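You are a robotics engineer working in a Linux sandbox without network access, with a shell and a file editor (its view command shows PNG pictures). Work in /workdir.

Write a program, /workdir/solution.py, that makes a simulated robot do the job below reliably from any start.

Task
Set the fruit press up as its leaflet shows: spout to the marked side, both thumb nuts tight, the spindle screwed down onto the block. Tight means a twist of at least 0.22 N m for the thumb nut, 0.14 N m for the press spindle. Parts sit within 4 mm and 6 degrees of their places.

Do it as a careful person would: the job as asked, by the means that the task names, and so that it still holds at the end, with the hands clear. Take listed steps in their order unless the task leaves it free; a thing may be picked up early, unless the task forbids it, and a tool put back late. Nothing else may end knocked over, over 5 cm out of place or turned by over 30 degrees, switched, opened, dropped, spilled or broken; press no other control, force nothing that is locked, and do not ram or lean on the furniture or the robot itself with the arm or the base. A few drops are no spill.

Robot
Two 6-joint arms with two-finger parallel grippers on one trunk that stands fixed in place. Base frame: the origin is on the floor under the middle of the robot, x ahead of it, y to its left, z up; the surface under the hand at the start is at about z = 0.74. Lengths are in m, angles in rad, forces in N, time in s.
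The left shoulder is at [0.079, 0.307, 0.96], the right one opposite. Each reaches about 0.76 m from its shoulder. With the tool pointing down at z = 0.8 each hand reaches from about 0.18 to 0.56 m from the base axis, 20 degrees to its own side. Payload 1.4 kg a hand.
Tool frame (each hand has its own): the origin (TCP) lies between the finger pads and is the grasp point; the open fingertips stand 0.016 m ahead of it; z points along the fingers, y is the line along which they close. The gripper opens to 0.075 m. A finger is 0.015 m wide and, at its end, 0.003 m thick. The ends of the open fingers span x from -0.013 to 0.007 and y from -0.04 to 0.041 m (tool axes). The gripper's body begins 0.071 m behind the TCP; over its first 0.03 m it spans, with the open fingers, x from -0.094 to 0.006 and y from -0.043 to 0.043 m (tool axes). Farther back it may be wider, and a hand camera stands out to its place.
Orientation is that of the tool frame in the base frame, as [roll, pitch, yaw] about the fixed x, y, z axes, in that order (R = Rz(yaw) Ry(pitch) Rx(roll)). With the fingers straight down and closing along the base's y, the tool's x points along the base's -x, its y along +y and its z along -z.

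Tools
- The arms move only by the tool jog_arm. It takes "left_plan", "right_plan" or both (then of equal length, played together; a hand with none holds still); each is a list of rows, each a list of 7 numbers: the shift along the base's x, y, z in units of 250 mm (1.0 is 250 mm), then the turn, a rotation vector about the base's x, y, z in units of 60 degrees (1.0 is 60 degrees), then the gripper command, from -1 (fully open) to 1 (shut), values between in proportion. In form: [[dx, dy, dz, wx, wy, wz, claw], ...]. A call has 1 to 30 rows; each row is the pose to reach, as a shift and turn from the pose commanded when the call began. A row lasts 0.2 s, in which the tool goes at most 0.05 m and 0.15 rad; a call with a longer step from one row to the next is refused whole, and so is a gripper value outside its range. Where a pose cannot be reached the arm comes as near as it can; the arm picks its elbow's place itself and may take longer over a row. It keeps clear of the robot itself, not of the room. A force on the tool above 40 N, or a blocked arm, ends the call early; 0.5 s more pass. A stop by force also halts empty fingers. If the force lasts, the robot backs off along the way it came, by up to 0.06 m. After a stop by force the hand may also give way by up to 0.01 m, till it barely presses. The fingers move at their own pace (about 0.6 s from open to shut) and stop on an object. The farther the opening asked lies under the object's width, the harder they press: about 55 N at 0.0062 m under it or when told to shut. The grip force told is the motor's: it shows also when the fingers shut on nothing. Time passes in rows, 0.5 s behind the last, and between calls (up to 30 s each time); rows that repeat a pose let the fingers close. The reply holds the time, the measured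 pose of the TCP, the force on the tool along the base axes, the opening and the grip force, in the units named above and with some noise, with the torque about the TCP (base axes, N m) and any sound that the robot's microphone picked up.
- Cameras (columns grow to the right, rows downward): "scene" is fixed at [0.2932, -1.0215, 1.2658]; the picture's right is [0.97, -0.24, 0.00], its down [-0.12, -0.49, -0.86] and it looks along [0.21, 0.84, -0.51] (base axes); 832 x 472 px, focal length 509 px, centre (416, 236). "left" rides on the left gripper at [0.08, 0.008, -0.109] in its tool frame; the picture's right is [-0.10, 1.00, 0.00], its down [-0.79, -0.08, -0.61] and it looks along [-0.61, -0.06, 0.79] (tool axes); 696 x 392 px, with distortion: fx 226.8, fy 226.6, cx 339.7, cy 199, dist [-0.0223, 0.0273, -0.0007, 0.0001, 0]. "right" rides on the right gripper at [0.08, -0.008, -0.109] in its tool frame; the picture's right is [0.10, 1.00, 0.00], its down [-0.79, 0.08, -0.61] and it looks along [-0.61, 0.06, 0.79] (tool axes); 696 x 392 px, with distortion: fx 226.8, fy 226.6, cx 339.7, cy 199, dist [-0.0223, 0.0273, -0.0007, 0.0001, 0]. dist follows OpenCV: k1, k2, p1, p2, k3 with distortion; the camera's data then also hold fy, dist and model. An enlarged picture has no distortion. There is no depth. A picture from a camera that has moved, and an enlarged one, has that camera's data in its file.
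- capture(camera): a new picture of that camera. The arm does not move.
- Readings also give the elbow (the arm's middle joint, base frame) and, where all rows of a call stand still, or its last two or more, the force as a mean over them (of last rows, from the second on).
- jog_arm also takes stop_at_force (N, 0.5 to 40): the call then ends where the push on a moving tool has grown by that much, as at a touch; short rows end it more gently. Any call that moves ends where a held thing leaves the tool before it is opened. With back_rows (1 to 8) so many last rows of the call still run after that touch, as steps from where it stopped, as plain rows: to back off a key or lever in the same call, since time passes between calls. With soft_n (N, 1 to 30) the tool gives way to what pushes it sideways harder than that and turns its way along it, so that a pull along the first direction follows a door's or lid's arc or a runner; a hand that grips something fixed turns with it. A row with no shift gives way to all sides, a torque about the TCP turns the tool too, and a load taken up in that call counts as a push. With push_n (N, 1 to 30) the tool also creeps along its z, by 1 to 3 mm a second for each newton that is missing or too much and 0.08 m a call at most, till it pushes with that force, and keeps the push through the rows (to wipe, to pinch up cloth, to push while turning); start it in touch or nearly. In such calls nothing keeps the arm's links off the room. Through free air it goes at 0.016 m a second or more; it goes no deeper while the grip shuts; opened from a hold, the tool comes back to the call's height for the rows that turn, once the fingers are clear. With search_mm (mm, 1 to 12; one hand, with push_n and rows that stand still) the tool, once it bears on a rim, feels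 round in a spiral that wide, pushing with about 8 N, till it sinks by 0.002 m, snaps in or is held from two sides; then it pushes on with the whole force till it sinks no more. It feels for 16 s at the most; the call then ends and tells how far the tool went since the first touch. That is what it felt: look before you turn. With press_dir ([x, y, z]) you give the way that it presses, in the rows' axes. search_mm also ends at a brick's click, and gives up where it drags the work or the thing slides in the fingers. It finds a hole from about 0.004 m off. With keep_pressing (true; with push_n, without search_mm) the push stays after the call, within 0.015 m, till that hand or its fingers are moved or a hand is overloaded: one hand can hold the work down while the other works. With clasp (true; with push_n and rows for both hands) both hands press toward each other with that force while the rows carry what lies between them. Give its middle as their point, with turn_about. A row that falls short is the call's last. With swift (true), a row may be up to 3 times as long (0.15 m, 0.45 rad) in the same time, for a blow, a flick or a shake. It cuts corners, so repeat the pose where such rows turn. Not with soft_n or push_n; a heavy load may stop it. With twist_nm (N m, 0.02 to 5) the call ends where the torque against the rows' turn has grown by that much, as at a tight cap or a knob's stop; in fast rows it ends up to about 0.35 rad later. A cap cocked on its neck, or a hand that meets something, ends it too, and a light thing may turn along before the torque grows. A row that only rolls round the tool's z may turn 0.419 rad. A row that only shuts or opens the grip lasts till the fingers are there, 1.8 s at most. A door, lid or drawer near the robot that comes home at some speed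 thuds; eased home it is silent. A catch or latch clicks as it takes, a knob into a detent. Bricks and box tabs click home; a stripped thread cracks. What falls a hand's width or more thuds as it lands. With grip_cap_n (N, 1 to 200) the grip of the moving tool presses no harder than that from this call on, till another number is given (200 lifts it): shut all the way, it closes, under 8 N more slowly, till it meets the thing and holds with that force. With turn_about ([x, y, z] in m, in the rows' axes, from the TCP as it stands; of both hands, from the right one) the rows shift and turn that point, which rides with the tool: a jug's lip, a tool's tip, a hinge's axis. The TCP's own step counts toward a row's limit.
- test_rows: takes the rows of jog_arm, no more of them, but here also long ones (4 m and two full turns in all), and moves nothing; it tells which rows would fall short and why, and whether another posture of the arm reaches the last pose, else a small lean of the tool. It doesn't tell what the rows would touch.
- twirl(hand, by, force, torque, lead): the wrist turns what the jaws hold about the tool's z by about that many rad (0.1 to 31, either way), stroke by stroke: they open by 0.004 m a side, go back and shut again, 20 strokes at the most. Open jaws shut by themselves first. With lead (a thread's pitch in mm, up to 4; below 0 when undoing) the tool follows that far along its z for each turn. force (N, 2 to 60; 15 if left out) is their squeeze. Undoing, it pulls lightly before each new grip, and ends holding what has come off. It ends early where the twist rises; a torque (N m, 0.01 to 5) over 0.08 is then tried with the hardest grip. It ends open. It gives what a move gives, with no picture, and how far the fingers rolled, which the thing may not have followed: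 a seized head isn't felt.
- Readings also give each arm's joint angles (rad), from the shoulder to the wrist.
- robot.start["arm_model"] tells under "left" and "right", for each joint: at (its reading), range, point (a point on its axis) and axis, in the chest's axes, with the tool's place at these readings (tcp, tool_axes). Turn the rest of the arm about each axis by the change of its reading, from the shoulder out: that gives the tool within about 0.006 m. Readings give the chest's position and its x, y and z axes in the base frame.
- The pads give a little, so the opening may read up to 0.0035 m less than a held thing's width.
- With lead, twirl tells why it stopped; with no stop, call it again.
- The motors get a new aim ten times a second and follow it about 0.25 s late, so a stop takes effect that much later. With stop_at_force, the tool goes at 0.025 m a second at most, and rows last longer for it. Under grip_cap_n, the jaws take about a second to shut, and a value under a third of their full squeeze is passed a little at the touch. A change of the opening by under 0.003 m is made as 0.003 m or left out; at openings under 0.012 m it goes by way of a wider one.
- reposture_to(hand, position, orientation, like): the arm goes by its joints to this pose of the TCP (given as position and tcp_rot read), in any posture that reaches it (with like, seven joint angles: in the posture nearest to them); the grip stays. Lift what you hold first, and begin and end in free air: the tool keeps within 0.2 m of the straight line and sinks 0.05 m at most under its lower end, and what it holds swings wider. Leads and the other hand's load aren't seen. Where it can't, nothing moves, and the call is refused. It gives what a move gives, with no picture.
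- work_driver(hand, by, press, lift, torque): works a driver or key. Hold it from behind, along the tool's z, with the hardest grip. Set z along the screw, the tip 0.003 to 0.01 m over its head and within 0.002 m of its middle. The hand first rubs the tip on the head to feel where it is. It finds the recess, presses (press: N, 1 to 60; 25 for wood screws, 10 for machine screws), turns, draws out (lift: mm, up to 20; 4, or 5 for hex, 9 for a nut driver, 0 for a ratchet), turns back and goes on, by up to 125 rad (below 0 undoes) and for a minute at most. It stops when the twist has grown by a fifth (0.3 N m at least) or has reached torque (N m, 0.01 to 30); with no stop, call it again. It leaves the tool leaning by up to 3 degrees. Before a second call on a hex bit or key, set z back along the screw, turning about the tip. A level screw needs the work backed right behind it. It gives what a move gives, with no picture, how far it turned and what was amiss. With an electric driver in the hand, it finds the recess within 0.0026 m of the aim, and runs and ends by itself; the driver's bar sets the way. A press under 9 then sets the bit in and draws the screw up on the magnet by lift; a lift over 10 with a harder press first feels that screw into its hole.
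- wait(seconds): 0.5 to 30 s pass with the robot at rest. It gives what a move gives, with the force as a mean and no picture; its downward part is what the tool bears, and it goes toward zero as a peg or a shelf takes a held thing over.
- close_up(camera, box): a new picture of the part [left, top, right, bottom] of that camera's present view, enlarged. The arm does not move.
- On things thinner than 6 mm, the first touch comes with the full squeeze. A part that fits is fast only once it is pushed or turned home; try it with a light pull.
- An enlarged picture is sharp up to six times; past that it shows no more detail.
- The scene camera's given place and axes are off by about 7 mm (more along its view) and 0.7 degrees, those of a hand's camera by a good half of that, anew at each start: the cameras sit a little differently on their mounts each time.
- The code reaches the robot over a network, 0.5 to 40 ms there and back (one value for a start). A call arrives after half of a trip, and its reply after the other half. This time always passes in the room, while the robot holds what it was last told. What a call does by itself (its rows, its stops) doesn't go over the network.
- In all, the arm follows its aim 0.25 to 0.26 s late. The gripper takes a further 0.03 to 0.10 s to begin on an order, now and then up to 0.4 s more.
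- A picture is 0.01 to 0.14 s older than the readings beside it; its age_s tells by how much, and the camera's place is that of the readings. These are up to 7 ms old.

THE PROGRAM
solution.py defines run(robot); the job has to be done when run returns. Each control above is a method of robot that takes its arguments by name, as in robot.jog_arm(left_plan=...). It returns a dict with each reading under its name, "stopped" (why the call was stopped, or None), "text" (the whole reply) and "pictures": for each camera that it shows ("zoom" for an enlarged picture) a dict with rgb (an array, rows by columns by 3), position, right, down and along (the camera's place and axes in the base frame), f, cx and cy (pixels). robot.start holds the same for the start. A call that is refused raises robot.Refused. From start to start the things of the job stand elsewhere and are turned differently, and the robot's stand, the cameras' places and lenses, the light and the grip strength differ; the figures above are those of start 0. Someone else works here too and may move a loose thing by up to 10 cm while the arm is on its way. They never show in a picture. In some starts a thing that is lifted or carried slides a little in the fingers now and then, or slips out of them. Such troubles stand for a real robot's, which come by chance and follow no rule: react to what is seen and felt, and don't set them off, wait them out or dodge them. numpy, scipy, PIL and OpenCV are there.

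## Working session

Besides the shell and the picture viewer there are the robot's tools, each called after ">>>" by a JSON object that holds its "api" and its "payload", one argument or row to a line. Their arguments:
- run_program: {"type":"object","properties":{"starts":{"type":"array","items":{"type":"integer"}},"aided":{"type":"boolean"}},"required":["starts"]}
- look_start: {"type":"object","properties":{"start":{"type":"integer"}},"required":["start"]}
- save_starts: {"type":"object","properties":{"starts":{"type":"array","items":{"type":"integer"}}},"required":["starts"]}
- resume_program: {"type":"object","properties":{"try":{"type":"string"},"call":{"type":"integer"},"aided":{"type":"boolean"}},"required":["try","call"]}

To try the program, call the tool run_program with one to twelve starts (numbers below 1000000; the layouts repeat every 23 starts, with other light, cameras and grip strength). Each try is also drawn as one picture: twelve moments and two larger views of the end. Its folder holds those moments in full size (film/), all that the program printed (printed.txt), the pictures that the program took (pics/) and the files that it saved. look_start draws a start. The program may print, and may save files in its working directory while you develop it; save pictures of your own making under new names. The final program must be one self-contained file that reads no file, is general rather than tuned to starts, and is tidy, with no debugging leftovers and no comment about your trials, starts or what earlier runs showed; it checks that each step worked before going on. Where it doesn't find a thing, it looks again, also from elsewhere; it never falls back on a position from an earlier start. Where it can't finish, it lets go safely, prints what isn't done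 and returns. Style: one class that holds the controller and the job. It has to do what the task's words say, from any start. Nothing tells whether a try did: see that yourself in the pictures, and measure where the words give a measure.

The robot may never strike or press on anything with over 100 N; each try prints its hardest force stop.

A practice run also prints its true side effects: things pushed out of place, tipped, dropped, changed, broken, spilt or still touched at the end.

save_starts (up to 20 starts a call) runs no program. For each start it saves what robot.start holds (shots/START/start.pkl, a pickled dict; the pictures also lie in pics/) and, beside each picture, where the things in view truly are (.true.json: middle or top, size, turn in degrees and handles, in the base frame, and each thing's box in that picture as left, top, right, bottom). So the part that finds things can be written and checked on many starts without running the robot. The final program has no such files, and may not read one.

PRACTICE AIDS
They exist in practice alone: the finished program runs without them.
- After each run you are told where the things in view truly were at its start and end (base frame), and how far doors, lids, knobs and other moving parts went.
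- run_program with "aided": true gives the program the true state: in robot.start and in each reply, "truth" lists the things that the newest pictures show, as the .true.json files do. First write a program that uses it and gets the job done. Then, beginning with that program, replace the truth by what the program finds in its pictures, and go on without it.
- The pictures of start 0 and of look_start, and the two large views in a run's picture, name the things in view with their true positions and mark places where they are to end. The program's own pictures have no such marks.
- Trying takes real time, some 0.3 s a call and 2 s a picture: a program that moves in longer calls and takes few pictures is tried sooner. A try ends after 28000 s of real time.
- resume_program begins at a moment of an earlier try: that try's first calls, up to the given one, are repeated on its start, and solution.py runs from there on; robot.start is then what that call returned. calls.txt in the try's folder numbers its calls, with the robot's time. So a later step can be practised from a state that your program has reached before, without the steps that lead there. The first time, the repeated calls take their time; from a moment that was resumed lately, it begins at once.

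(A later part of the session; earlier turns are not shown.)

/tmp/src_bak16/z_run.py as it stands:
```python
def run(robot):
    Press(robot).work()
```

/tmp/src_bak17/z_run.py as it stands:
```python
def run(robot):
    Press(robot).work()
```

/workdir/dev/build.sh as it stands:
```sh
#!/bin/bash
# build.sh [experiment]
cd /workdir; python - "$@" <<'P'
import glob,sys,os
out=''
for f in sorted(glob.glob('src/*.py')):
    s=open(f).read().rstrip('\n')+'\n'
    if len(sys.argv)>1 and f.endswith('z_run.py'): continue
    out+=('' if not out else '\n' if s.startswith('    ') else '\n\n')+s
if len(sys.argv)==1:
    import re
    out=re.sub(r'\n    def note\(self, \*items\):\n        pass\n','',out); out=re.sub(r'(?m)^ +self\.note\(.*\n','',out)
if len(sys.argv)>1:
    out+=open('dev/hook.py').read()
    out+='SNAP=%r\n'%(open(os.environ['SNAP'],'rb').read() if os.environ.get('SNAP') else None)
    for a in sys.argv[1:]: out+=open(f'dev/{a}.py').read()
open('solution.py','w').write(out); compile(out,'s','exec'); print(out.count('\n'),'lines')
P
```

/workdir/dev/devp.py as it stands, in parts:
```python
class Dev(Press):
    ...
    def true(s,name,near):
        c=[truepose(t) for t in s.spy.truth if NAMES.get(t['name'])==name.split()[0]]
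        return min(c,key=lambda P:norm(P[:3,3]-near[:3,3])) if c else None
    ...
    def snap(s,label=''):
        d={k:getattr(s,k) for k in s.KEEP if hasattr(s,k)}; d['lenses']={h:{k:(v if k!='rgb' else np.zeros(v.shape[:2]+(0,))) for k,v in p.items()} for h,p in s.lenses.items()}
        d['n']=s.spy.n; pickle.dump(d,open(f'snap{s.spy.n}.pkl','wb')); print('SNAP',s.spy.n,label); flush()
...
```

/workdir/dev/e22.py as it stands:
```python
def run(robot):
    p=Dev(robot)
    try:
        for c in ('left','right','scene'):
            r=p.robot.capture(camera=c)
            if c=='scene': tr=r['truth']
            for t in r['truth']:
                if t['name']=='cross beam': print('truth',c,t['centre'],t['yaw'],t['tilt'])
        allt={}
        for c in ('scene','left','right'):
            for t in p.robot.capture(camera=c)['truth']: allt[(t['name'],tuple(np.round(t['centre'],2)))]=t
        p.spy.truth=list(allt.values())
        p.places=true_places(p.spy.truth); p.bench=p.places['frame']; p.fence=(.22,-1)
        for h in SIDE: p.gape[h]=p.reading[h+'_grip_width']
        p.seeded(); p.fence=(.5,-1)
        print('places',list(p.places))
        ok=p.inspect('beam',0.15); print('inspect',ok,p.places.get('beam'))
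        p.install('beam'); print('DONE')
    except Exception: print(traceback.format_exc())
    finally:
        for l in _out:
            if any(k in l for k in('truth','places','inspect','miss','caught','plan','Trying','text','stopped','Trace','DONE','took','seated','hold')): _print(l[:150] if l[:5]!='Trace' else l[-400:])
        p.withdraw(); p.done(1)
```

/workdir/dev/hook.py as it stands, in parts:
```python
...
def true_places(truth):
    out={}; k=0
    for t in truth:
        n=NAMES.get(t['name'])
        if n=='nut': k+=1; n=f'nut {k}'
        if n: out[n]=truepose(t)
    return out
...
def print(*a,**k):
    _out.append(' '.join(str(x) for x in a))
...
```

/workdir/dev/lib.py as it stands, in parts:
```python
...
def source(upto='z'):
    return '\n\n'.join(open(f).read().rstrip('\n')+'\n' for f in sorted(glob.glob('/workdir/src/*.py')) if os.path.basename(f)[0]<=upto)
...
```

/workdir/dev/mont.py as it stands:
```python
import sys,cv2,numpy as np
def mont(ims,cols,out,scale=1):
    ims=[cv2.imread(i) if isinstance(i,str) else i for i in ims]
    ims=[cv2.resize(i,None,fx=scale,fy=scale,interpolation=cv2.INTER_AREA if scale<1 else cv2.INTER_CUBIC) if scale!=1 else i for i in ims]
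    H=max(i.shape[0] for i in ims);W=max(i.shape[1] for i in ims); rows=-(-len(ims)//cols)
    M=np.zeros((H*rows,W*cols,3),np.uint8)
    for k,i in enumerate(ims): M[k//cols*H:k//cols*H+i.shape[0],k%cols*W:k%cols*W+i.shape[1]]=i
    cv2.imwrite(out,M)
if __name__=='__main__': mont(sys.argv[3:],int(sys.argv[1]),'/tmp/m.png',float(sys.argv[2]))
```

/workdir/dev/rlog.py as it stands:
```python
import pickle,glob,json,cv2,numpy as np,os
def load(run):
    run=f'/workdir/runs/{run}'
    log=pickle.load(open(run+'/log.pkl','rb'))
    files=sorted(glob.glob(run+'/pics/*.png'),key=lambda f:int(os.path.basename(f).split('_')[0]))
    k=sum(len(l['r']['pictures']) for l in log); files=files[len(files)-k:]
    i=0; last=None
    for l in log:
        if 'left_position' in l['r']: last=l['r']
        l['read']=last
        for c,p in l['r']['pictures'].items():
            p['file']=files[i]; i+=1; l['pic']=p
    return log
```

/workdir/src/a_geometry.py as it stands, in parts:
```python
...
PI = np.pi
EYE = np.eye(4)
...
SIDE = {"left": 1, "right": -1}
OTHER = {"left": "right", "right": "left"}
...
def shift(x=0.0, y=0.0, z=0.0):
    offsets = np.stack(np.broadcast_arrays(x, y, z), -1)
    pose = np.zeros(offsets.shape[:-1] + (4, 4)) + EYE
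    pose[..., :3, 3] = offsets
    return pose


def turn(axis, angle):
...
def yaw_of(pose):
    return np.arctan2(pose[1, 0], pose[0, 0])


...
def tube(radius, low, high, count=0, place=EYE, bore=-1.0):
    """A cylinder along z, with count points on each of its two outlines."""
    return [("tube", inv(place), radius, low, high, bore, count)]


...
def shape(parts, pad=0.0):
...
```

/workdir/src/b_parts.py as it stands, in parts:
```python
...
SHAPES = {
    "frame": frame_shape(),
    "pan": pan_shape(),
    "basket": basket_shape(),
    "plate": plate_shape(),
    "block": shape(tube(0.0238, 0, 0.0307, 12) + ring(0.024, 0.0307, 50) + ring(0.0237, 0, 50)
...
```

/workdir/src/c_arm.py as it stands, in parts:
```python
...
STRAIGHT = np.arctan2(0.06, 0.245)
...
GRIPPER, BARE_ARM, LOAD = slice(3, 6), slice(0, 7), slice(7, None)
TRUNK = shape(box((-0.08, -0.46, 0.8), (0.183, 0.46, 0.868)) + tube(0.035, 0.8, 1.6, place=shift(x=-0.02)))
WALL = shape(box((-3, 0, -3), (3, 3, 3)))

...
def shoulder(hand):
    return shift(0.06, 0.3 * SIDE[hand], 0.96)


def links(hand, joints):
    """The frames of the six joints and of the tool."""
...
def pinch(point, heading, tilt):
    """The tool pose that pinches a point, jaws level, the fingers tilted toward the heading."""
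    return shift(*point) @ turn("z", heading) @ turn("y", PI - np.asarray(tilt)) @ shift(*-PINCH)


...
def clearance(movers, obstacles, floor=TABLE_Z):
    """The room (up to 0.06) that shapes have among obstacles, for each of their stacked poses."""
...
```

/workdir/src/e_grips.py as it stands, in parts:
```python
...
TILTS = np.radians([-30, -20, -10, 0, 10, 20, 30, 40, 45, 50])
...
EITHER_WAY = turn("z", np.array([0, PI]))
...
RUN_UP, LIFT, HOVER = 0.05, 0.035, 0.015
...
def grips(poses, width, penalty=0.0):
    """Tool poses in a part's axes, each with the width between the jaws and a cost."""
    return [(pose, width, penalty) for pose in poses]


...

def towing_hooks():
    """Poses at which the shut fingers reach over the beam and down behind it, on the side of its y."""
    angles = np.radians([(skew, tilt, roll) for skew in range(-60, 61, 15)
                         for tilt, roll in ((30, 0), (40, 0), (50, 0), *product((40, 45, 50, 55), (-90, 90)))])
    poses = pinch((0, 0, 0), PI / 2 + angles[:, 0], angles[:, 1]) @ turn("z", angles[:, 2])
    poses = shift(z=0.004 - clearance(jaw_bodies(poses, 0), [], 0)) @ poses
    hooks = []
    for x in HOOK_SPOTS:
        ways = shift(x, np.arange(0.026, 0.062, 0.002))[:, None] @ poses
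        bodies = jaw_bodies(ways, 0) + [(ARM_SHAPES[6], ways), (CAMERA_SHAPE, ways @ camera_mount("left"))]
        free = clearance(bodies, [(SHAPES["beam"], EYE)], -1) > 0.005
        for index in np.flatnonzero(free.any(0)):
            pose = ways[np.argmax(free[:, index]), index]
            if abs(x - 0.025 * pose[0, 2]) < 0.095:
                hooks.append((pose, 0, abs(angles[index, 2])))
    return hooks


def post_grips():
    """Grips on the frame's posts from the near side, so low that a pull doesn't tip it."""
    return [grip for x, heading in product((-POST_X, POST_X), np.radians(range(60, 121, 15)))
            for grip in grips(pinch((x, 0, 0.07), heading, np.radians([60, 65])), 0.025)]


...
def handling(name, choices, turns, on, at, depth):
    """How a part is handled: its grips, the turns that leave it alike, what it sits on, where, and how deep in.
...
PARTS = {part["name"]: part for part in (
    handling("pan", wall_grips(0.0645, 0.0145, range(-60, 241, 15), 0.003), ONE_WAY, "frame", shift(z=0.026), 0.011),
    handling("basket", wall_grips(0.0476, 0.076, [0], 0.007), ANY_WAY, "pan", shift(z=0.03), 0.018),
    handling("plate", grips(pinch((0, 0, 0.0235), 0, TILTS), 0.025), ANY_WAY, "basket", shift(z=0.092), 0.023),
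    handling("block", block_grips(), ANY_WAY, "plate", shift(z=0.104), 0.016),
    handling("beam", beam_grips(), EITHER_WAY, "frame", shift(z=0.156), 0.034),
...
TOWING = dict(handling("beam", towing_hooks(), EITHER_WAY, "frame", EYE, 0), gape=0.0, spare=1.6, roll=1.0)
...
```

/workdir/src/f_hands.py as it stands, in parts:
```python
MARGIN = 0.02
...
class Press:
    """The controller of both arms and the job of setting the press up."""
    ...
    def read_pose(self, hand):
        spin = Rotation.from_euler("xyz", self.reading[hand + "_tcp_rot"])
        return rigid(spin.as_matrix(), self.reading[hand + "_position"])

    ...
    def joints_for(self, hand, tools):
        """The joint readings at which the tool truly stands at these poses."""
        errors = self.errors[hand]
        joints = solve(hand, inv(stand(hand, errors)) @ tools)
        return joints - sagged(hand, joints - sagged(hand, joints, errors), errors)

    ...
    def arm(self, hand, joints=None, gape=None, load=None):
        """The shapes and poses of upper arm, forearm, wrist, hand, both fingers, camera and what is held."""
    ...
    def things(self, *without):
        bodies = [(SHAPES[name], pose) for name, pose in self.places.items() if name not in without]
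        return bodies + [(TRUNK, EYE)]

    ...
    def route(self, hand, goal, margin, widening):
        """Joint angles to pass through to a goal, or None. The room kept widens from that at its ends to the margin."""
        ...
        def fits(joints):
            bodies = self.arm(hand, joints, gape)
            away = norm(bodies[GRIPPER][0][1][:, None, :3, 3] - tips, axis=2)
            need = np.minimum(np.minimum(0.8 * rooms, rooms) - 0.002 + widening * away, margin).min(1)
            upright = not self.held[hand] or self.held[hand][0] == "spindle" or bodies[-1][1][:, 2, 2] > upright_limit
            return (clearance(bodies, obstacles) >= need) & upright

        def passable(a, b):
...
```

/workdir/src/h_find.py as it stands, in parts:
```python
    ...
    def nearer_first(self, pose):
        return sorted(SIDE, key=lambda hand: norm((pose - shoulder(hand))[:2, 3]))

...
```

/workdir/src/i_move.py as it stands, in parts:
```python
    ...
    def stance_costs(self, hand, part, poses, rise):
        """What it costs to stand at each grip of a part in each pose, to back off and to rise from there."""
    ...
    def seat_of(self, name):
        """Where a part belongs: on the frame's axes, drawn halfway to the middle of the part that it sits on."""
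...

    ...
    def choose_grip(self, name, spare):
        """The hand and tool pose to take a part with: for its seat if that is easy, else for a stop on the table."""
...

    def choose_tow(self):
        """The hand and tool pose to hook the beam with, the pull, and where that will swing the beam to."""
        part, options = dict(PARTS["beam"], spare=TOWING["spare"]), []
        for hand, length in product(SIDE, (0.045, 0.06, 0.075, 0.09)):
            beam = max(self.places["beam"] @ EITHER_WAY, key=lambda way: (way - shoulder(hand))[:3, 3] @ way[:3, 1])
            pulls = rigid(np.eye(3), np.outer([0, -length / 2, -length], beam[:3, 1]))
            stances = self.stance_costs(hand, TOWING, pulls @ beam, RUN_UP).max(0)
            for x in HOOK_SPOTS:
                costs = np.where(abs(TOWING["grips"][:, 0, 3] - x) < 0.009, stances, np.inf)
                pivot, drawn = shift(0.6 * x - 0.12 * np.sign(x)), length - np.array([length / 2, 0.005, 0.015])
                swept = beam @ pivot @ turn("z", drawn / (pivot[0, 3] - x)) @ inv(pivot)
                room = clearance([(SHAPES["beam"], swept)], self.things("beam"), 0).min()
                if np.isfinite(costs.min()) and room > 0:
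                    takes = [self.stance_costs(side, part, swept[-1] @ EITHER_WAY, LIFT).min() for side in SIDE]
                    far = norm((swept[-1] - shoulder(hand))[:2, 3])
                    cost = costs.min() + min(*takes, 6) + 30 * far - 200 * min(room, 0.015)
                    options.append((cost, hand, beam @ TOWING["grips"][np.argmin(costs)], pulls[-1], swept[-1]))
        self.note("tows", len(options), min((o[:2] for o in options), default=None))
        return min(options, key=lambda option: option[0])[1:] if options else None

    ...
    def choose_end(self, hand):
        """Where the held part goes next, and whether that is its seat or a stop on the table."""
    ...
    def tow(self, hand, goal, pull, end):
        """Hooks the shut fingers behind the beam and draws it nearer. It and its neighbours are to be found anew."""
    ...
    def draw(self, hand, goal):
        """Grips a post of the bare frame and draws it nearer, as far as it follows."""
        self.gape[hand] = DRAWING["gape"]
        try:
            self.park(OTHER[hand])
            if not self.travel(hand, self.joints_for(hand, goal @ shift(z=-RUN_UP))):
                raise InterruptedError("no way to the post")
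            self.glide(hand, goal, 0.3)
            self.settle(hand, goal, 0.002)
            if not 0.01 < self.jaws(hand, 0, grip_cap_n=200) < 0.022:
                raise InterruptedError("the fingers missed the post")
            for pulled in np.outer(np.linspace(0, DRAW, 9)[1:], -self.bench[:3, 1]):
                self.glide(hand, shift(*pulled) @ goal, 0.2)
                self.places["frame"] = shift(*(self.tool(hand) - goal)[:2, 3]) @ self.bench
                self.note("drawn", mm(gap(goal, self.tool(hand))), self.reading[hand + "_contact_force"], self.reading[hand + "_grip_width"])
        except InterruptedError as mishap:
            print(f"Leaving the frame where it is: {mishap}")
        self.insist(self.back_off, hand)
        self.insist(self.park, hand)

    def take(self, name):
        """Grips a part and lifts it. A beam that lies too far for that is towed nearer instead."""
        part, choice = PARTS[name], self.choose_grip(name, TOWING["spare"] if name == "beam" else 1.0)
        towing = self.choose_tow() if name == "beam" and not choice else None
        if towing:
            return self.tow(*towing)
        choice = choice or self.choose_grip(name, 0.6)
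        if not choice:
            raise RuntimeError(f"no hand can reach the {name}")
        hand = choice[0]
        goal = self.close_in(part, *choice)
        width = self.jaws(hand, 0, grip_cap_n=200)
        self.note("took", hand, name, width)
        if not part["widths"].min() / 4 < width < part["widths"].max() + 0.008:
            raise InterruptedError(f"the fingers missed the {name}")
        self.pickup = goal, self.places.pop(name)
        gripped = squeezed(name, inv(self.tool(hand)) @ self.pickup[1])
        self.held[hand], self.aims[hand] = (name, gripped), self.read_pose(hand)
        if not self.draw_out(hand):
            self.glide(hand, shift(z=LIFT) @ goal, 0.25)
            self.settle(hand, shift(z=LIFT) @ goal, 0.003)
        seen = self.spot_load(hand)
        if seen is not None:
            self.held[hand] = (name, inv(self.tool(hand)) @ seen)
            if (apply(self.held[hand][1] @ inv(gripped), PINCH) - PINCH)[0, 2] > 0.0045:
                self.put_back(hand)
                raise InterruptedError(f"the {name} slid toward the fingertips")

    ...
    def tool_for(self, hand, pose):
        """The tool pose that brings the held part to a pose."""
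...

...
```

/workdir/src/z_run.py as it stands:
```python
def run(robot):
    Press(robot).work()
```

```bash
cd /workdir/dev; ls ../shots/20 ../shots/20/pics 2>/dev/null; for d in ../runs/*_start*; do if [ -f $d/log.pkl ]; then s=${d##*start}; echo "$((s%23)) $(basename $d)"; fi; done | sort -n | awk '{a[$1]=$2} END {for (k in a) print k, a[k]}' | sort -n | tr '\n' ';'
```

```text
../shots/20:
pics
start.pkl

../shots/20/pics:
000_left.json
000_left.png
000_left.true.json
000_right.json
000_right.png
000_right.true.json
000_scene.json
000_scene.png
000_scene.true.json
0 040_start138;1 040_start139;2 040_start140;3 043_start164;4 039_start119;5 039_start97;6 040_start144;7 039_start99;8 043_start169;9 040_start147;10 043_start171;11 040_start149;12 040_start150;13 039_start128;14 040_start152;15 043_start176;16 054_start1028;17 056_start1121;18 043_start179;19 043_start203;20 056_start1101;22 056_start1103;
```

```bash
cd /workdir/dev; cat > mklay.py <<'E'
from lib import *
import types
T=json.load(open('truth.json')); out={}
runs=dict(x.split() for x in "0 040_start138;1 040_start139;2 040_start140;3 043_start164;4 039_start119;5 039_start97;6 040_start144;7 039_start99;8 043_start169;9 040_start147;10 043_start171;11 040_start149;12 040_start150;13 039_start128;14 040_start152;15 043_start176;16 047_start1097;17 056_start1121;18 043_start179;19 043_start203;20 056_start1101;22 056_start1103".split(';'))
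for st in range(23):
    if str(st) in T: tr=T[str(st)]
    else:
        a={}
        for c in('scene','left','right'):
            j=json.load(open(f'../shots/{st}/pics/000_{c}.true.json')); j=j if isinstance(j,list) else j.get('things',j)
            for t in j: a[(t['name'],tuple(np.round(t['centre'],2)))]=t
        tr=list(a.values())
    pl=true_places(tr); pl.setdefault('frame',shift(.495,-.25,.74)@turn('z',-PI/2)); leaf=None
    if str(st) in runs:
        L=pickle.load(open(f'../runs/{runs[str(st)]}/log.pkl','rb'))
        for l in L:
            if l['extra'] and 'leaflet' in l['extra']['places'] and len(l['extra']['places'])==11: x=l['extra']['places']; leaf=pl['frame']@inv(x['frame'])@x['leaflet']; break
    pl['leaflet']=pl['frame']@shift(-.05,.25,0) if leaf is None else leaf
    out[st]=pl; print(st,len(pl),(inv(pl['frame'])@pl['leaflet'])[:3,3],leaf is None)
pickle.dump(out,open('lay.pkl','wb'))
E
python mklay.py
cat > reach.py <<'E'
from lib import *
import types
LAY=pickle.load(open('lay.pkl','rb')); start=pickle.load(open('../shots/0/start.pkl','rb'))
def setup(st,name):
    P=Press(types.SimpleNamespace(start=start)); P.places=dict(LAY[st]); P.bench=P.places['frame']; P.fence=(.5,-1)
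    for n in PARTS:
        if n==name: break
        P.places[n]=P.seat_of(n)
    return P
def moves(P,st,name,N):
    rng=np.random.default_rng(st); B=P.places[name]; out=[]
    for k in range(200):
        a=rng.uniform(-PI,PI); r=rng.uniform(.05,.095); Q=shift(r*np.cos(a),r*np.sin(a))@B
        if clearance([(SHAPES[name],Q)],P.things(name),0)>.01 and Q[0,3]>.2: out.append(Q)
        if len(out)==N: break
    return out
if __name__=='__main__':
  for name in sys.argv[2:]:
    bad=[]; tot=0
    for st in range(23):
        P=setup(st,name); part=PARTS[name]
        for k,Q in enumerate(moves(P,st,name,int(sys.argv[1]))):
            P.places[name]=Q; tot+=1
            ok=any(np.isfinite(P.stance_costs(h,dict(part,spare=.6),Q@part['turns'],LIFT).min()) for h in P.nearer_first(Q))
            if not ok and name=='beam': ok=P.choose_tow() is not None
            if not ok: bad.append((st,k,Q[:2,3].round(3).tolist(),round(float(min(norm((Q-shoulder(h))[:2,3]) for h in SIDE)),3)))
    print(name,len(bad),'of',tot,bad,flush=True)
E
(OMP_NUM_THREADS=1 python reach.py 12 pan basket beam > /tmp/a.txt 2>&1 & OMP_NUM_THREADS=1 python reach.py 12 plate block spindle >/tmp/b.txt 2>&1; wait); cat /tmp/a.txt /tmp/b.txt
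```

```text
0 11 [0.0706 0.2347 0.0016] False
1 11 [0.1166 0.2148 0.0022] False
2 11 [-0.0042  0.2729  0.0017] False
3 11 [ 0.1378  0.2458 -0.0015] False
4 11 [-0.0378  0.2258  0.0002] False
5 11 [-0.0383  0.2199  0.0025] False
6 11 [-0.1208  0.2063 -0.0001] False
7 11 [ 0.0595  0.2823 -0.0044] False
8 11 [0.0245 0.2052 0.0017] False
9 11 [-0.0329  0.207   0.0026] False
10 11 [0.0065 0.2228 0.0023] False
11 11 [0.0393 0.2167 0.0037] False
12 11 [0.1076 0.2276 0.0025] False
13 11 [0.0286 0.2397 0.0006] False
14 11 [ 0.0097  0.2699 -0.0002] False
15 11 [-0.0244  0.2164 -0.0001] False
16 11 [-0.0105  0.2202 -0.0003] False
17 11 [-0.0099  0.2459  0.0002] False
18 11 [ 0.0275  0.2311 -0.0019] False
19 11 [ 0.0413  0.2681 -0.0059] False
20 11 [-0.0826  0.1588  0.0033] False
21 11 [-0.05  0.25  0.  ] True
22 11 [0.0795 0.2547 0.0019] False
pan 0 of 276 []
basket 8 of 276 [(5, 1, [0.806, 0.179], 0.755), (5, 3, [0.787, 0.145], 0.743), (5, 5, [0.778, 0.223], 0.722), (5, 6, [0.829, 0.136], 0.786), (5, 8, [0.799, 0.128], 0.759), (5, 9, [0.766, 0.22], 0.711), (5, 10, [0.801, 0.194], 0.749), (19, 3, [0.723, -0.078], 0.699)]
beam 25 of 276 [(1, 1, [0.657, -0.161], 0.613), (1, 4, [0.659, -0.172], 0.612), (4, 2, [0.698, -0.464], 0.659), (4, 7, [0.714, -0.428], 0.667), (6, 10, [0.519, -0.399], 0.47), (12, 4, [0.676, -0.068], 0.659), (12, 9, [0.655, -0.237], 0.599), (15, 1, [0.708, -0.449], 0.665), (15, 3, [0.748, -0.499], 0.716), (15, 5, [0.744, -0.443], 0.699), (15, 6, [0.704, -0.513], 0.678), (15, 7, [0.747, -0.454], 0.704), (15, 8, [0.701, -0.553], 0.69), (15, 9, [0.749, -0.493], 0.715), (15, 11, [0.706, -0.532], 0.687), (17, 0, [0.71, -0.361], 0.653), (17, 2, [0.718, -0.419], 0.668), (17, 5, [0.719, -0.353], 0.661), (17, 6, [0.712, -0.356], 0.655), (17, 7, [0.696, -0.419], 0.647), (17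, 8, [0.704, -0.454], 0.662), (17, 9, [0.703, -0.462], 0.663), (17, 10, [0.704, -0.361], 0.646), (21, 1, [0.716, -0.189], 0.665), (21, 8, [0.726, -0.287], 0.666)]
plate 0 of 264 []
block 7 of 276 [(3, 3, [0.761, 0.282], 0.701), (3, 5, [0.761, 0.244], 0.703), (3, 6, [0.773, 0.258], 0.715), (20, 10, [0.76, 0.353], 0.702), (21, 2, [0.753, 0.191], 0.701), (21, 9, [0.751, 0.198], 0.698), (22, 2, [0.748, 0.163], 0.702)]
spindle 13 of 276 [(3, 2, [0.238, -0.089], 0.276), (3, 10, [0.202, -0.051], 0.286), (6, 0, [0.857, -0.372], 0.8), (6, 1, [0.838, -0.436], 0.79), (6, 3, [0.823, -0.33], 0.763), (6, 4, [0.817, -0.337], 0.758), (6, 10, [0.832, -0.348], 0.773), (12, 0, [0.567, -0.869], 0.762), (12, 2, [0.602, -0.825], 0.755), (12, 7, [0.628, -0.812], 0.764), (12, 8, [0.656, -0.795], 0.775), (12, 9, [0.57, -0.835], 0.739), (16, 10, [0.637, -0.159], 0.594)]
```

```bash
cd /workdir/dev; cat > reach2.py <<'E'
from reach import *
BAD=[(1,1),(1,4),(4,2),(4,7),(6,10),(12,4),(12,9),(15,1),(15,3),(15,5),(15,6),(15,7),(15,8),(15,9),(15,11),(17,0),(17,2),(17,5),(17,6),(17,7),(17,8),(17,9),(17,10),(21,1),(21,8),(20,-1),(22,-2)]
def variant(xs,leans,tilts,skews=(0,)):
    G=[]
    for x,lean in product(xs,np.radians(leans)):
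        G+=grips(shift(x,0,(0.008+0.03*abs(lean)) if lean else .012)@turn('x',lean)@pinch((0,0,0),0,tilts),.036,0)
    return dict(handling('beam',G,EITHER_WAY,'frame',EYE,0),spare=.6)
V={'end':variant((-.09,.09),(0,),TILTS),'endlean':variant((-.09,.09),(-12,-7,0,7,12),TILTS),'end60':variant((-.095,.095),(-12,-7,0,7,12),np.radians([-30,0,30,45,55,62])),'lean20':variant((-.09,-.06,0,.06,.09),(-20,20),TILTS)}
for st,k in BAD:
    P=setup(st,'beam')
    Q=moves(P,st,'beam',12)[k] if k>=0 else shift(.712,-.497,.74)@turn('z',np.radians(-19)) if k==-1 else shift(.211,-.244,.74)@turn('z',np.radians(-110))
    P.places['beam']=Q
    near=min((round(float(clearance([(SHAPES['beam'],Q)],[(SHAPES[m],p)],0)),3),m) for m,p in P.places.items() if m!='beam')
    print(st,k,Q[:2,3],round(np.degrees(yaw_of(Q))),near,{n:round(float(min(P.stance_costs(h,v,Q@EITHER_WAY,LIFT).min() for h in SIDE)),1) for n,v in V.items()},flush=True)
E
python reach2.py
```

```text
1 1 [ 0.6574 -0.1608] -84 (0.02, 'leaflet') {'end': inf, 'endlean': inf, 'end60': inf, 'lean20': 2.7}
1 4 [ 0.6589 -0.1724] -84 (0.019, 'leaflet') {'end': inf, 'endlean': inf, 'end60': inf, 'lean20': 2.6}
4 2 [ 0.6985 -0.4642] 65 (0.06, 'basket') {'end': inf, 'endlean': inf, 'end60': inf, 'lean20': inf}
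4 7 [ 0.7141 -0.4279] 65 (0.049, 'leaflet') {'end': inf, 'endlean': inf, 'end60': inf, 'lean20': inf}
6 10 [ 0.519  -0.3992] 92 (0.013, 'rest') {'end': inf, 'endlean': inf, 'end60': inf, 'lean20': inf}
12 4 [ 0.6763 -0.0677] 97 (0.011, 'leaflet') {'end': inf, 'endlean': inf, 'end60': inf, 'lean20': 3.3}
12 9 [ 0.6553 -0.2373] 97 (0.031, 'leaflet') {'end': inf, 'endlean': inf, 'end60': inf, 'lean20': 2.1}
15 1 [ 0.708  -0.4494] -92 (0.056, 'leaflet') {'end': inf, 'endlean': inf, 'end60': inf, 'lean20': inf}
15 3 [ 0.7475 -0.4991] -92 (0.06, 'basket') {'end': inf, 'endlean': inf, 'end60': inf, 'lean20': inf}
15 5 [ 0.7439 -0.4426] -92 (0.048, 'leaflet') {'end': inf, 'endlean': inf, 'end60': inf, 'lean20': inf}
15 6 [ 0.7035 -0.5126] -92 (0.06, 'basket') {'end': inf, 'endlean': inf, 'end60': inf, 'lean20': inf}
15 7 [ 0.7474 -0.4542] -92 (0.06, 'basket') {'end': inf, 'endlean': inf, 'end60': inf, 'lean20': inf}
15 8 [ 0.7013 -0.5534] -92 (0.06, 'basket') {'end': inf, 'endlean': inf, 'end60': inf, 'lean20': inf}
15 9 [ 0.7486 -0.4931] -92 (0.06, 'basket') {'end': inf, 'endlean': inf, 'end60': inf, 'lean20': inf}
15 11 [ 0.7063 -0.5324] -92 (0.06, 'basket') {'end': inf, 'endlean': inf, 'end60': inf, 'lean20': inf}
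17 0 [ 0.7102 -0.3614] -99 (0.06, 'basket') {'end': inf, 'endlean': inf, 'end60': inf, 'lean20': inf}
17 2 [ 0.7177 -0.4188] -99 (0.06, 'basket') {'end': inf, 'endlean': inf, 'end60': inf, 'lean20': inf}
17 5 [ 0.7186 -0.3531] -99 (0.06, 'basket') {'end': inf, 'endlean': inf, 'end60': inf, 'lean20': inf}
17 6 [ 0.7122 -0.3563] -99 (0.06, 'basket') {'end': inf, 'endlean': inf, 'end60': inf, 'lean20': inf}
17 7 [ 0.6961 -0.4194] -99 (0.06, 'basket') {'end': inf, 'endlean': inf, 'end60': inf, 'lean20': inf}
17 8 [ 0.7039 -0.454 ] -99 (0.06, 'basket') {'end': inf, 'endlean': inf, 'end60': inf, 'lean20': inf}
17 9 [ 0.703  -0.4619] -99 (0.06, 'basket') {'end': inf, 'endlean': inf, 'end60': inf, 'lean20': inf}
17 10 [ 0.7036 -0.3606] -99 (0.06, 'basket') {'end': inf, 'endlean': inf, 'end60': inf, 'lean20': inf}
21 1 [ 0.7161 -0.1891] -90 (0.055, 'leaflet') {'end': inf, 'endlean': inf, 'end60': inf, 'lean20': inf}
21 8 [ 0.7262 -0.2866] -90 (0.046, 'leaflet') {'end': inf, 'endlean': inf, 'end60': inf, 'lean20': inf}
20 -1 [ 0.712 -0.497] -19 (0.06, 'basket') {'end': inf, 'endlean': inf, 'end60': inf, 'lean20': inf}
22 -2 [ 0.211 -0.244] -110 (0.031, 'rest') {'end': 0.9, 'endlean': 0.9, 'end60': 1.1, 'lean20': 1.4}
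```

```bash
cd /workdir/dev; cat > reach3.py <<'E'
from reach import *
import lib
BAD=[(20,-1),(1,1),(1,4),(4,2),(4,7),(6,10),(12,4),(12,9),(15,1),(15,3),(15,5),(15,6),(15,7),(15,8),(15,9),(15,11),(17,0),(17,2),(17,5),(17,6),(17,7),(17,8),(17,9),(17,10),(21,1),(21,8)]
src=source()
a=src.index('def towing_hooks'); b=src.index('def post_grips')
exec(src[a:b].replace('range(-60, 61, 15)','range(-90, 91, 15)').replace('(40, 45, 50, 55)','(30, 40, 45, 50, 55, 60, 65)'),lib.__dict__)
W=dict(handling("beam", lib.towing_hooks(), EITHER_WAY, "frame", EYE, 0), gape=0.0, spare=1.6, roll=1.0)
print(len(W['grips']),len(TOWING['grips']))
O=TOWING
for st,k in BAD[int(sys.argv[1])::2]:
    o=''
    for lab,Tw in (('lax',dict(O,spare=.6)),('wide',W),('widelax',dict(W,spare=.6))):
        lib.TOWING=Tw
        P=setup(st,'beam')
        Q=moves(P,st,'beam',12)[k] if k>=0 else shift(.712,-.497,.74)@turn('z',np.radians(-19))
        P.places['beam']=Q; o+=f' | {lab} '
        for i in range(4):
            if i and any(np.isfinite(P.stance_costs(h,dict(PARTS['beam'],spare=.6),P.places['beam']@EITHER_WAY,LIFT).min()) for h in SIDE): o+='OK'; break
            t=P.choose_tow()
            if not t: o+='FAIL'; break
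            o+=f"t{np.degrees(np.arccos(-t[1][2,2])):.0f}e{P.joints_for(t[0],t[1])[2]-STRAIGHT:.2f} "; P.places['beam']=t[3]
    print(st,k,Q[:2,3],o,flush=True)
E
(OMP_NUM_THREADS=1 python reach3.py 0 > /tmp/a.txt 2>&1 & OMP_NUM_THREADS=1 python reach3.py 1 >/tmp/b.txt 2>&1; wait); cat /tmp/a.txt /tmp/b.txt
```

```text
572 240
20 -1 [ 0.712 -0.497]  | lax t40e0.97 t40e0.89 OK | wide t45e0.99 OK | widelax t45e0.99 OK
1 4 [ 0.6589 -0.1724]  | lax t40e0.47 OK | wide t30e0.48 OK | widelax t40e0.47 OK
4 7 [ 0.7141 -0.4279]  | lax t40e0.23 OK | wide FAIL | widelax t40e0.23 OK
12 4 [ 0.6763 -0.0677]  | lax t40e0.38 t40e0.58 OK | wide FAIL | widelax t40e0.38 t40e0.58 OK
15 1 [ 0.708  -0.4494]  | lax FAIL | wide FAIL | widelax FAIL
15 5 [ 0.7439 -0.4426]  | lax FAIL | wide FAIL | widelax FAIL
15 7 [ 0.7474 -0.4542]  | lax FAIL | wide FAIL | widelax FAIL
15 9 [ 0.7486 -0.4931]  | lax FAIL | wide FAIL | widelax FAIL
17 0 [ 0.7102 -0.3614]  | lax FAIL | wide FAIL | widelax FAIL
17 5 [ 0.7186 -0.3531]  | lax FAIL | wide FAIL | widelax FAIL
17 7 [ 0.6961 -0.4194]  | lax t50e0.27 OK | wide FAIL | widelax t50e0.27 OK
17 9 [ 0.703  -0.4619]  | lax FAIL | wide FAIL | widelax FAIL
21 1 [ 0.7161 -0.1891]  | lax FAIL | wide FAIL | widelax FAIL
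572 240
1 1 [ 0.6574 -0.1608]  | lax t40e0.47 OK | wide t30e0.49 OK | widelax t40e0.47 OK
4 2 [ 0.6985 -0.4642]  | lax FAIL | wide FAIL | widelax FAIL
6 10 [ 0.519  -0.3992]  | lax FAIL | wide FAIL | widelax FAIL
12 9 [ 0.6553 -0.2373]  | lax t50e0.50 OK | wide t30e0.55 OK | widelax t50e0.50 OK
15 3 [ 0.7475 -0.4991]  | lax FAIL | wide FAIL | widelax FAIL
15 6 [ 0.7035 -0.5126]  | lax FAIL | wide FAIL | widelax FAIL
15 8 [ 0.7013 -0.5534]  | lax FAIL | wide FAIL | widelax FAIL
15 11 [ 0.7063 -0.5324]  | lax FAIL | wide FAIL | widelax FAIL
17 2 [ 0.7177 -0.4188]  | lax FAIL | wide FAIL | widelax FAIL
17 6 [ 0.7122 -0.3563]  | lax FAIL | wide FAIL | widelax FAIL
17 8 [ 0.7039 -0.454 ]  | lax FAIL | wide FAIL | widelax FAIL
17 10 [ 0.7036 -0.3606]  | lax t40e0.27 OK | wide FAIL | widelax t40e0.27 OK
21 8 [ 0.7262 -0.2866]  | lax FAIL | wide FAIL | widelax FAIL
```

```bash
cd /workdir; python - <<'E'
import re
def sub(f,a,b):
    s=open(f).read(); assert s.count(a)==1,(f,a,s.count(a)); open(f,'w').write(s.replace(a,b))
sub('src/c_arm.py','''WALL = shape(''','''STANDS = shape([tube(0.07, 0.868, 1.3, place=shift(0.06, 0.3 * side))[0] for side in SIDE.values()])
WALL = shape(''')
sub('src/f_hands.py','''            upright = not self.held[hand] or self.held[hand][0] == "spindle" or bodies[-1][1][:, 2, 2] > upright_limit
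            return (clearance(bodies, obstacles) >= need) & upright
''','''            clear = clearance(bodies, obstacles) >= need
            if not self.held[hand]:
                return clear
            upright = self.held[hand][0] == "spindle" or bodies[-1][1][:, 2, 2] > upright_limit
            return clear & upright & (clearance(bodies[LOAD], [(STANDS, EYE)], 0) > margin)
''')
sub('src/i_move.py','''    def choose_tow(self):
        """The hand and tool pose to hook the beam with, the pull, and where that will swing the beam to."""
        part, options = dict(PARTS["beam"], spare=TOWING["spare"]), []
''','''    def choose_tow(self, spare):
        """The hand and tool pose to hook the beam with, the pull, and where that will swing the beam to."""
        part, options = dict(PARTS["beam"], spare=spare), []
''')
sub('src/i_move.py','self.stance_costs(hand, TOWING, pulls @ beam, RUN_UP)','self.stance_costs(hand, dict(TOWING, spare=spare), pulls @ beam, RUN_UP)')
sub('src/i_move.py','''        part, choice = PARTS[name], self.choose_grip(name, TOWING["spare"] if name == "beam" else 1.0)
        towing = self.choose_tow() if name == "beam" and not choice else None
        if towing:
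            return self.tow(*towing)
        choice = choice or self.choose_grip(name, 0.6)
        if not choice:
            raise RuntimeError(f"no hand can reach the {name}")
        hand = choice[0]
''','''        for spare in (1.6 if name == "beam" else 1.0, 0.6):
            choice = self.choose_grip(name, spare)
            if choice:
                break
            towing = name == "beam" and self.choose_tow(spare)
            if towing:
                return self.tow(*towing)
        else:
            raise RuntimeError(f"no hand can reach the {name}")
        part, hand = PARTS[name], choice[0]
''')
sub('src/e_grips.py','gape=0.0, spare=1.6, roll=1.0)','gape=0.0, roll=1.0)')
E
grep -n 'TOWING' src/*.py; cd dev; cat > rt.py <<'E'
from reach import *
# routes with a held beam: how near to the own stand, and how often none
import lib
res=[]
for st in range(int(sys.argv[1]),23,2):
    P=setup(st,'beam'); c=P.choose_grip('beam',1.6)
    if not c: print(st,'tow'); continue
    h,tool=c; P.held[h]=('beam',inv(tool)@P.places.pop('beam')); P.gape[h]=0; P.reading=dict(P.reading); P.reading[h+'_grip_width']=.036
    def put(h,q):
        T=links(h,q)[-1]; P.reading[h+'_position']=T[:3,3]; P.reading[h+'_tcp_rot']=Rotation.from_matrix(T[:3,:3]).as_euler('xyz')
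    put(OTHER[h],np.array([0.15*SIDE[OTHER[h]],-0.55,2.05,1.35,0,0])); put(h,P.joints_for(h,shift(z=LIFT)@tool)); o=f'{st} {h}'
    for k in range(3):
        end,final=P.choose_end(h); g=P.joints_for(h,P.tool_for(h,shift(z=.049 if final else LIFT)@end)); t=time.time()
        r=next((r for r in (P.route(h,g,MARGIN,w) for w in(.15,.05,.02,.005)) if r is not None),None)
        if r is None: o+=f' NONE({final})'; continue
        q=np.vstack([np.linspace(a,b,30) for a,b in zip(r,r[1:])]); B=P.arm(h,q)[LOAD]
        o+=f" [{'seat' if final else 'stop'} n{len(r)} stand {clearance(B,[(STANDS,EYE)],0).min():.3f} trunk {clearance(B,[(TRUNK,EYE)],0).min():.3f} {time.time()-t:.0f}s]"
    print(o,flush=True)
E
(OMP_NUM_THREADS=1 python rt.py 0 > /tmp/a.txt 2>&1 & OMP_NUM_THREADS=1 python rt.py 1 >/tmp/b.txt 2>&1; wait); cat /tmp/a.txt /tmp/b.txt
```

```text
src/e_grips.py:117:TOWING = dict(handling("beam", towing_hooks(), EITHER_WAY, "frame", EYE, 0), gape=0.0, roll=1.0)
src/i_move.py:75:            stances = self.stance_costs(hand, dict(TOWING, spare=spare), pulls @ beam, RUN_UP).max(0)
src/i_move.py:77:                costs = np.where(abs(TOWING["grips"][:, 0, 3] - x) < 0.009, stances, np.inf)
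src/i_move.py:85:                    options.append((cost, hand, beam @ TOWING["grips"][np.argmin(costs)], pulls[-1], swept[-1]))
src/i_move.py:169:        goal = self.close_in(TOWING, hand, goal)
0 tow
2 right [seat n3 stand 0.060 trunk 0.060 1s] [seat n3 stand 0.060 trunk 0.060 1s] [seat n3 stand 0.060 trunk 0.060 1s]
4 tow
6 right [stop n4 stand 0.060 trunk 0.060 0s] [stop n4 stand 0.060 trunk 0.060 1s] [stop n4 stand 0.060 trunk 0.060 0s]
8 right [seat n5 stand 0.060 trunk 0.060 1s] [seat n5 stand 0.060 trunk 0.060 1s] [seat n4 stand 0.060 trunk 0.060 1s]
10 tow
12 tow
14 right [seat n5 stand 0.060 trunk 0.035 1s] [seat n4 stand 0.060 trunk 0.060 1s] [seat n4 stand 0.060 trunk 0.060 1s]
16 right [seat n4 stand 0.060 trunk 0.060 1s] [seat n4 stand 0.060 trunk 0.060 1s] [seat n3 stand 0.060 trunk 0.060 0s]
18 right [seat n3 stand 0.060 trunk 0.060 0s] [seat n4 stand 0.060 trunk 0.060 1s] [seat n3 stand 0.060 trunk 0.060 0s]
20 right [seat n4 stand 0.060 trunk 0.060 1s] [seat n3 stand 0.060 trunk 0.060 1s] [seat n3 stand 0.060 trunk 0.060 1s]
22 right [seat n3 stand 0.060 trunk 0.060 1s] [seat n3 stand 0.060 trunk 0.060 1s] [seat n3 stand 0.060 trunk 0.060 1s]
1 tow
3 right [seat n3 stand 0.060 trunk 0.060 1s] [seat n4 stand 0.060 trunk 0.060 2s] [seat n3 stand 0.060 trunk 0.060 1s]
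5 left [seat n3 stand 0.060 trunk 0.060 1s] [seat n3 stand 0.060 trunk 0.060 1s] [seat n3 stand 0.060 trunk 0.060 1s]
7 right [seat n5 stand 0.032 trunk 0.022 1s] [seat n3 stand 0.060 trunk 0.032 1s] [seat n4 stand 0.060 trunk 0.031 1s]
9 right [seat n4 stand 0.060 trunk 0.060 1s] [seat n3 stand 0.060 trunk 0.060 1s] [seat n3 stand 0.060 trunk 0.060 0s]
11 left [seat n4 stand 0.060 trunk 0.060 1s] [seat n4 stand 0.060 trunk 0.060 1s] [seat n4 stand 0.060 trunk 0.036 1s]
13 tow
15 tow
17 tow
19 right [stop n3 stand 0.060 trunk 0.060 1s] [stop n3 stand 0.060 trunk 0.060 1s] [stop n3 stand 0.060 trunk 0.060 1s]
21 tow
```

```bash
cd /workdir/dev; tail -3 ../runs/055_start1101/calls.txt; python - <<'E'
import json,pickle,numpy as np
d=dict(n=638,lenses={h:dict(json.load(open(f'/workdir/runs/055_start1101/pics/000_{h}.json')),rgb=np.zeros((392,696,0))) for h in('left','right')})
pickle.dump(d,open('/tmp/snap.pkl','wb'))
E
sed -e "s/ok=p.inspect('beam',0.15)/p.places['leaflet']=p.places['frame']@shift(-.0826,.1588); ok=p.inspect('beam')/" -e "s/'truth','places'/'tow','truth','places'/" -e "s/'miss','caught'/'caught'/" e22.py > e23.py; cd ..; SNAP=/tmp/snap.pkl dev/build.sh devp e23
```

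```text
636 627.3 s jog_arm
637 627.3 s close_up
638 631.8 s jog_arm
2161 lines
```

```bash
cd /workdir; ls; ls src dev; cat dev/build.sh; wc -l solution.py
```

```text
dev
pics
runs
shots
solution.py
src
start0
dev:
am.py
am2.py
am3.py
am4.py
b1.py
b2.py
b3.py
b4.py
b5.py
build.sh
c1.py
c2.py
c3.py
c4.py
c5.py
c6.py
c7.py
cl.py
devp.py
e1.py
e10.py
e11.py
e12.py
e13.py
e14.py
e15.py
e16.py
e17.py
e18.py
e19.py
e2.py
e20.py
e21.py
e22.py
e23.py
e3.py
e4.py
e5.py
e6.py
e7.py
e8.py
e9.py
el.py
el2.py
fake.py
fr.py
gb.py
gb0.pkl
gb1.pkl
gb2.py
gs.py
gs2.py
gs2b.py
gs3.py
gs4.py
hook.py
k1.py
k2.py
k3.py
k4.py
k5.py
k6.py
k7.py
kin.py
lay.pkl
lib.py
mklay.py
mksnap.py
mont.py
moved.py
ms.py
mv.py
nb.py
nb2.py
nb3.py
nb4.py
nb5.py
nt.py
nt2.py
par.sh
r1.py
r2.py
reach.py
reach2.py
reach3.py
rlog.py
rt.py
s1.py
s2.py
s3.py
s4.py
s5.py
shapes0.py
shapes1.py
sl.py
sub.py
t1.py
t10.py
t11.py
t12.py
t13.py
t14.py
t15.py
t16.py
t17.py
t18.py
t19.py
t2.py
t20.py
t21.py
t22.py
t23.py
t24.py
t25.py
t26.py
t27.py
t28.py
t29.py
t3.py
t30.py
t31.py
t4.py
t5.py
t6.py
t7.py
t8.py
t9.py
tfind.py
ti.py
tr.py
truth.json
vis.py
xlib.py

src:
a_geometry.py
b_parts.py
c_arm.py
d_vision.py
e_grips.py
f_hands.py
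g_sight.py
h_find.py
i_move.py
k_screw.py
m_job.py
z_run.py
#!/bin/bash
# build.sh [experiment]
cd /workdir; python - "$@" <<'P'
import glob,sys,os
out=''
for f in sorted(glob.glob('src/*.py')):
    s=open(f).read().rstrip('\n')+'\n'
    if len(sys.argv)>1 and f.endswith('z_run.py'): continue
    out+=('' if not out else '\n' if s.startswith('    ') else '\n\n')+s
if len(sys.argv)==1:
    import re
    out=re.sub(r'\n    def note\(self, \*items\):\n        pass\n','',out); out=re.sub(r'(?m)^ +self\.note\(.*\n','',out)
if len(sys.argv)>1:
    out+=open('dev/hook.py').read()
    out+='SNAP=%r\n'%(open(os.environ['SNAP'],'rb').read() if os.environ.get('SNAP') else None)
    for a in sys.argv[1:]: out+=open(f'dev/{a}.py').read()
open('solution.py','w').write(out); compile(out,'s','exec'); print(out.count('\n'),'lines')
P
2161 solution.py
```

>>> {"api": "resume_program", "payload": {
  "try": "055_start1101",
  "call": 638,
  "aided": true
}}

```text
start 1101: the program ran to its end; ended at 632 s after 6 calls; force stops 0; side effects: none; picture: runs/058_start1101/film.png
truly, at the start (base frame, m): juice pan middle [0.533, 0.136, 0.751], turned 171.0 degrees; slatted press basket middle [0.376, -0.244, 0.782], turned 158.0 degrees; pressing plate middle [0.345, 0.303, 0.754], turned 57.0 degrees; packing block middle [0.684, 0.369, 0.756], turned -25.0 degrees; cross beam middle [0.704, -0.408, 0.751], turned -20.0 degrees; thumb nut middle [0.5, -0.399, 0.793], turned -83.0 degrees; thumb nut middle [0.506, -0.449, 0.793], turned -83.0 degrees; press spindle middle [0.349, -0.472, 0.748], turned -50.0 degrees; press frame middle [0.545, -0.1, 0.833], turned -90.0 degrees; spindle rest middle [0.507, -0.454, 0.761], turned -83.0 degrees
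truly, at the end (base frame, m): juice pan middle [0.529, -0.101, 0.777], turned -90.0 degrees; slatted press basket middle [0.545, -0.1, 0.812], turned -108.0 degrees; pressing plate middle [0.544, -0.1, 0.846], turned 24.0 degrees; packing block middle [0.544, -0.101, 0.86], turned -65.0 degrees; cross beam middle [0.712, -0.497, 0.751], turned -19.0 degrees; thumb nut middle [0.5, -0.399, 0.793], turned -83.0 degrees; thumb nut middle [0.506, -0.449, 0.793], turned -83.0 degrees; press spindle middle [0.349, -0.472, 0.748], turned -50.0 degrees; spindle rest middle [0.507, -0.454, 0.761], turned -83.0 degrees
truth left [0.712, -0.497, 0.751] -19.0 0
truth right [0.712, -0.497, 0.751] -19.0 0
truth scene [0.712, -0.497, 0.751] -19.0 0
Traceback (most recent call last):
  File "solution.py", line 2151, in run
    p.places=true_places(p.spy.truth); p.bench=p.places['frame']; p.fence=(.22,-1)
                                               ~~~~~~~~^^^^^^^^^
KeyError: 'frame'

real 4 sim 0 calls 644 in calls 4
```

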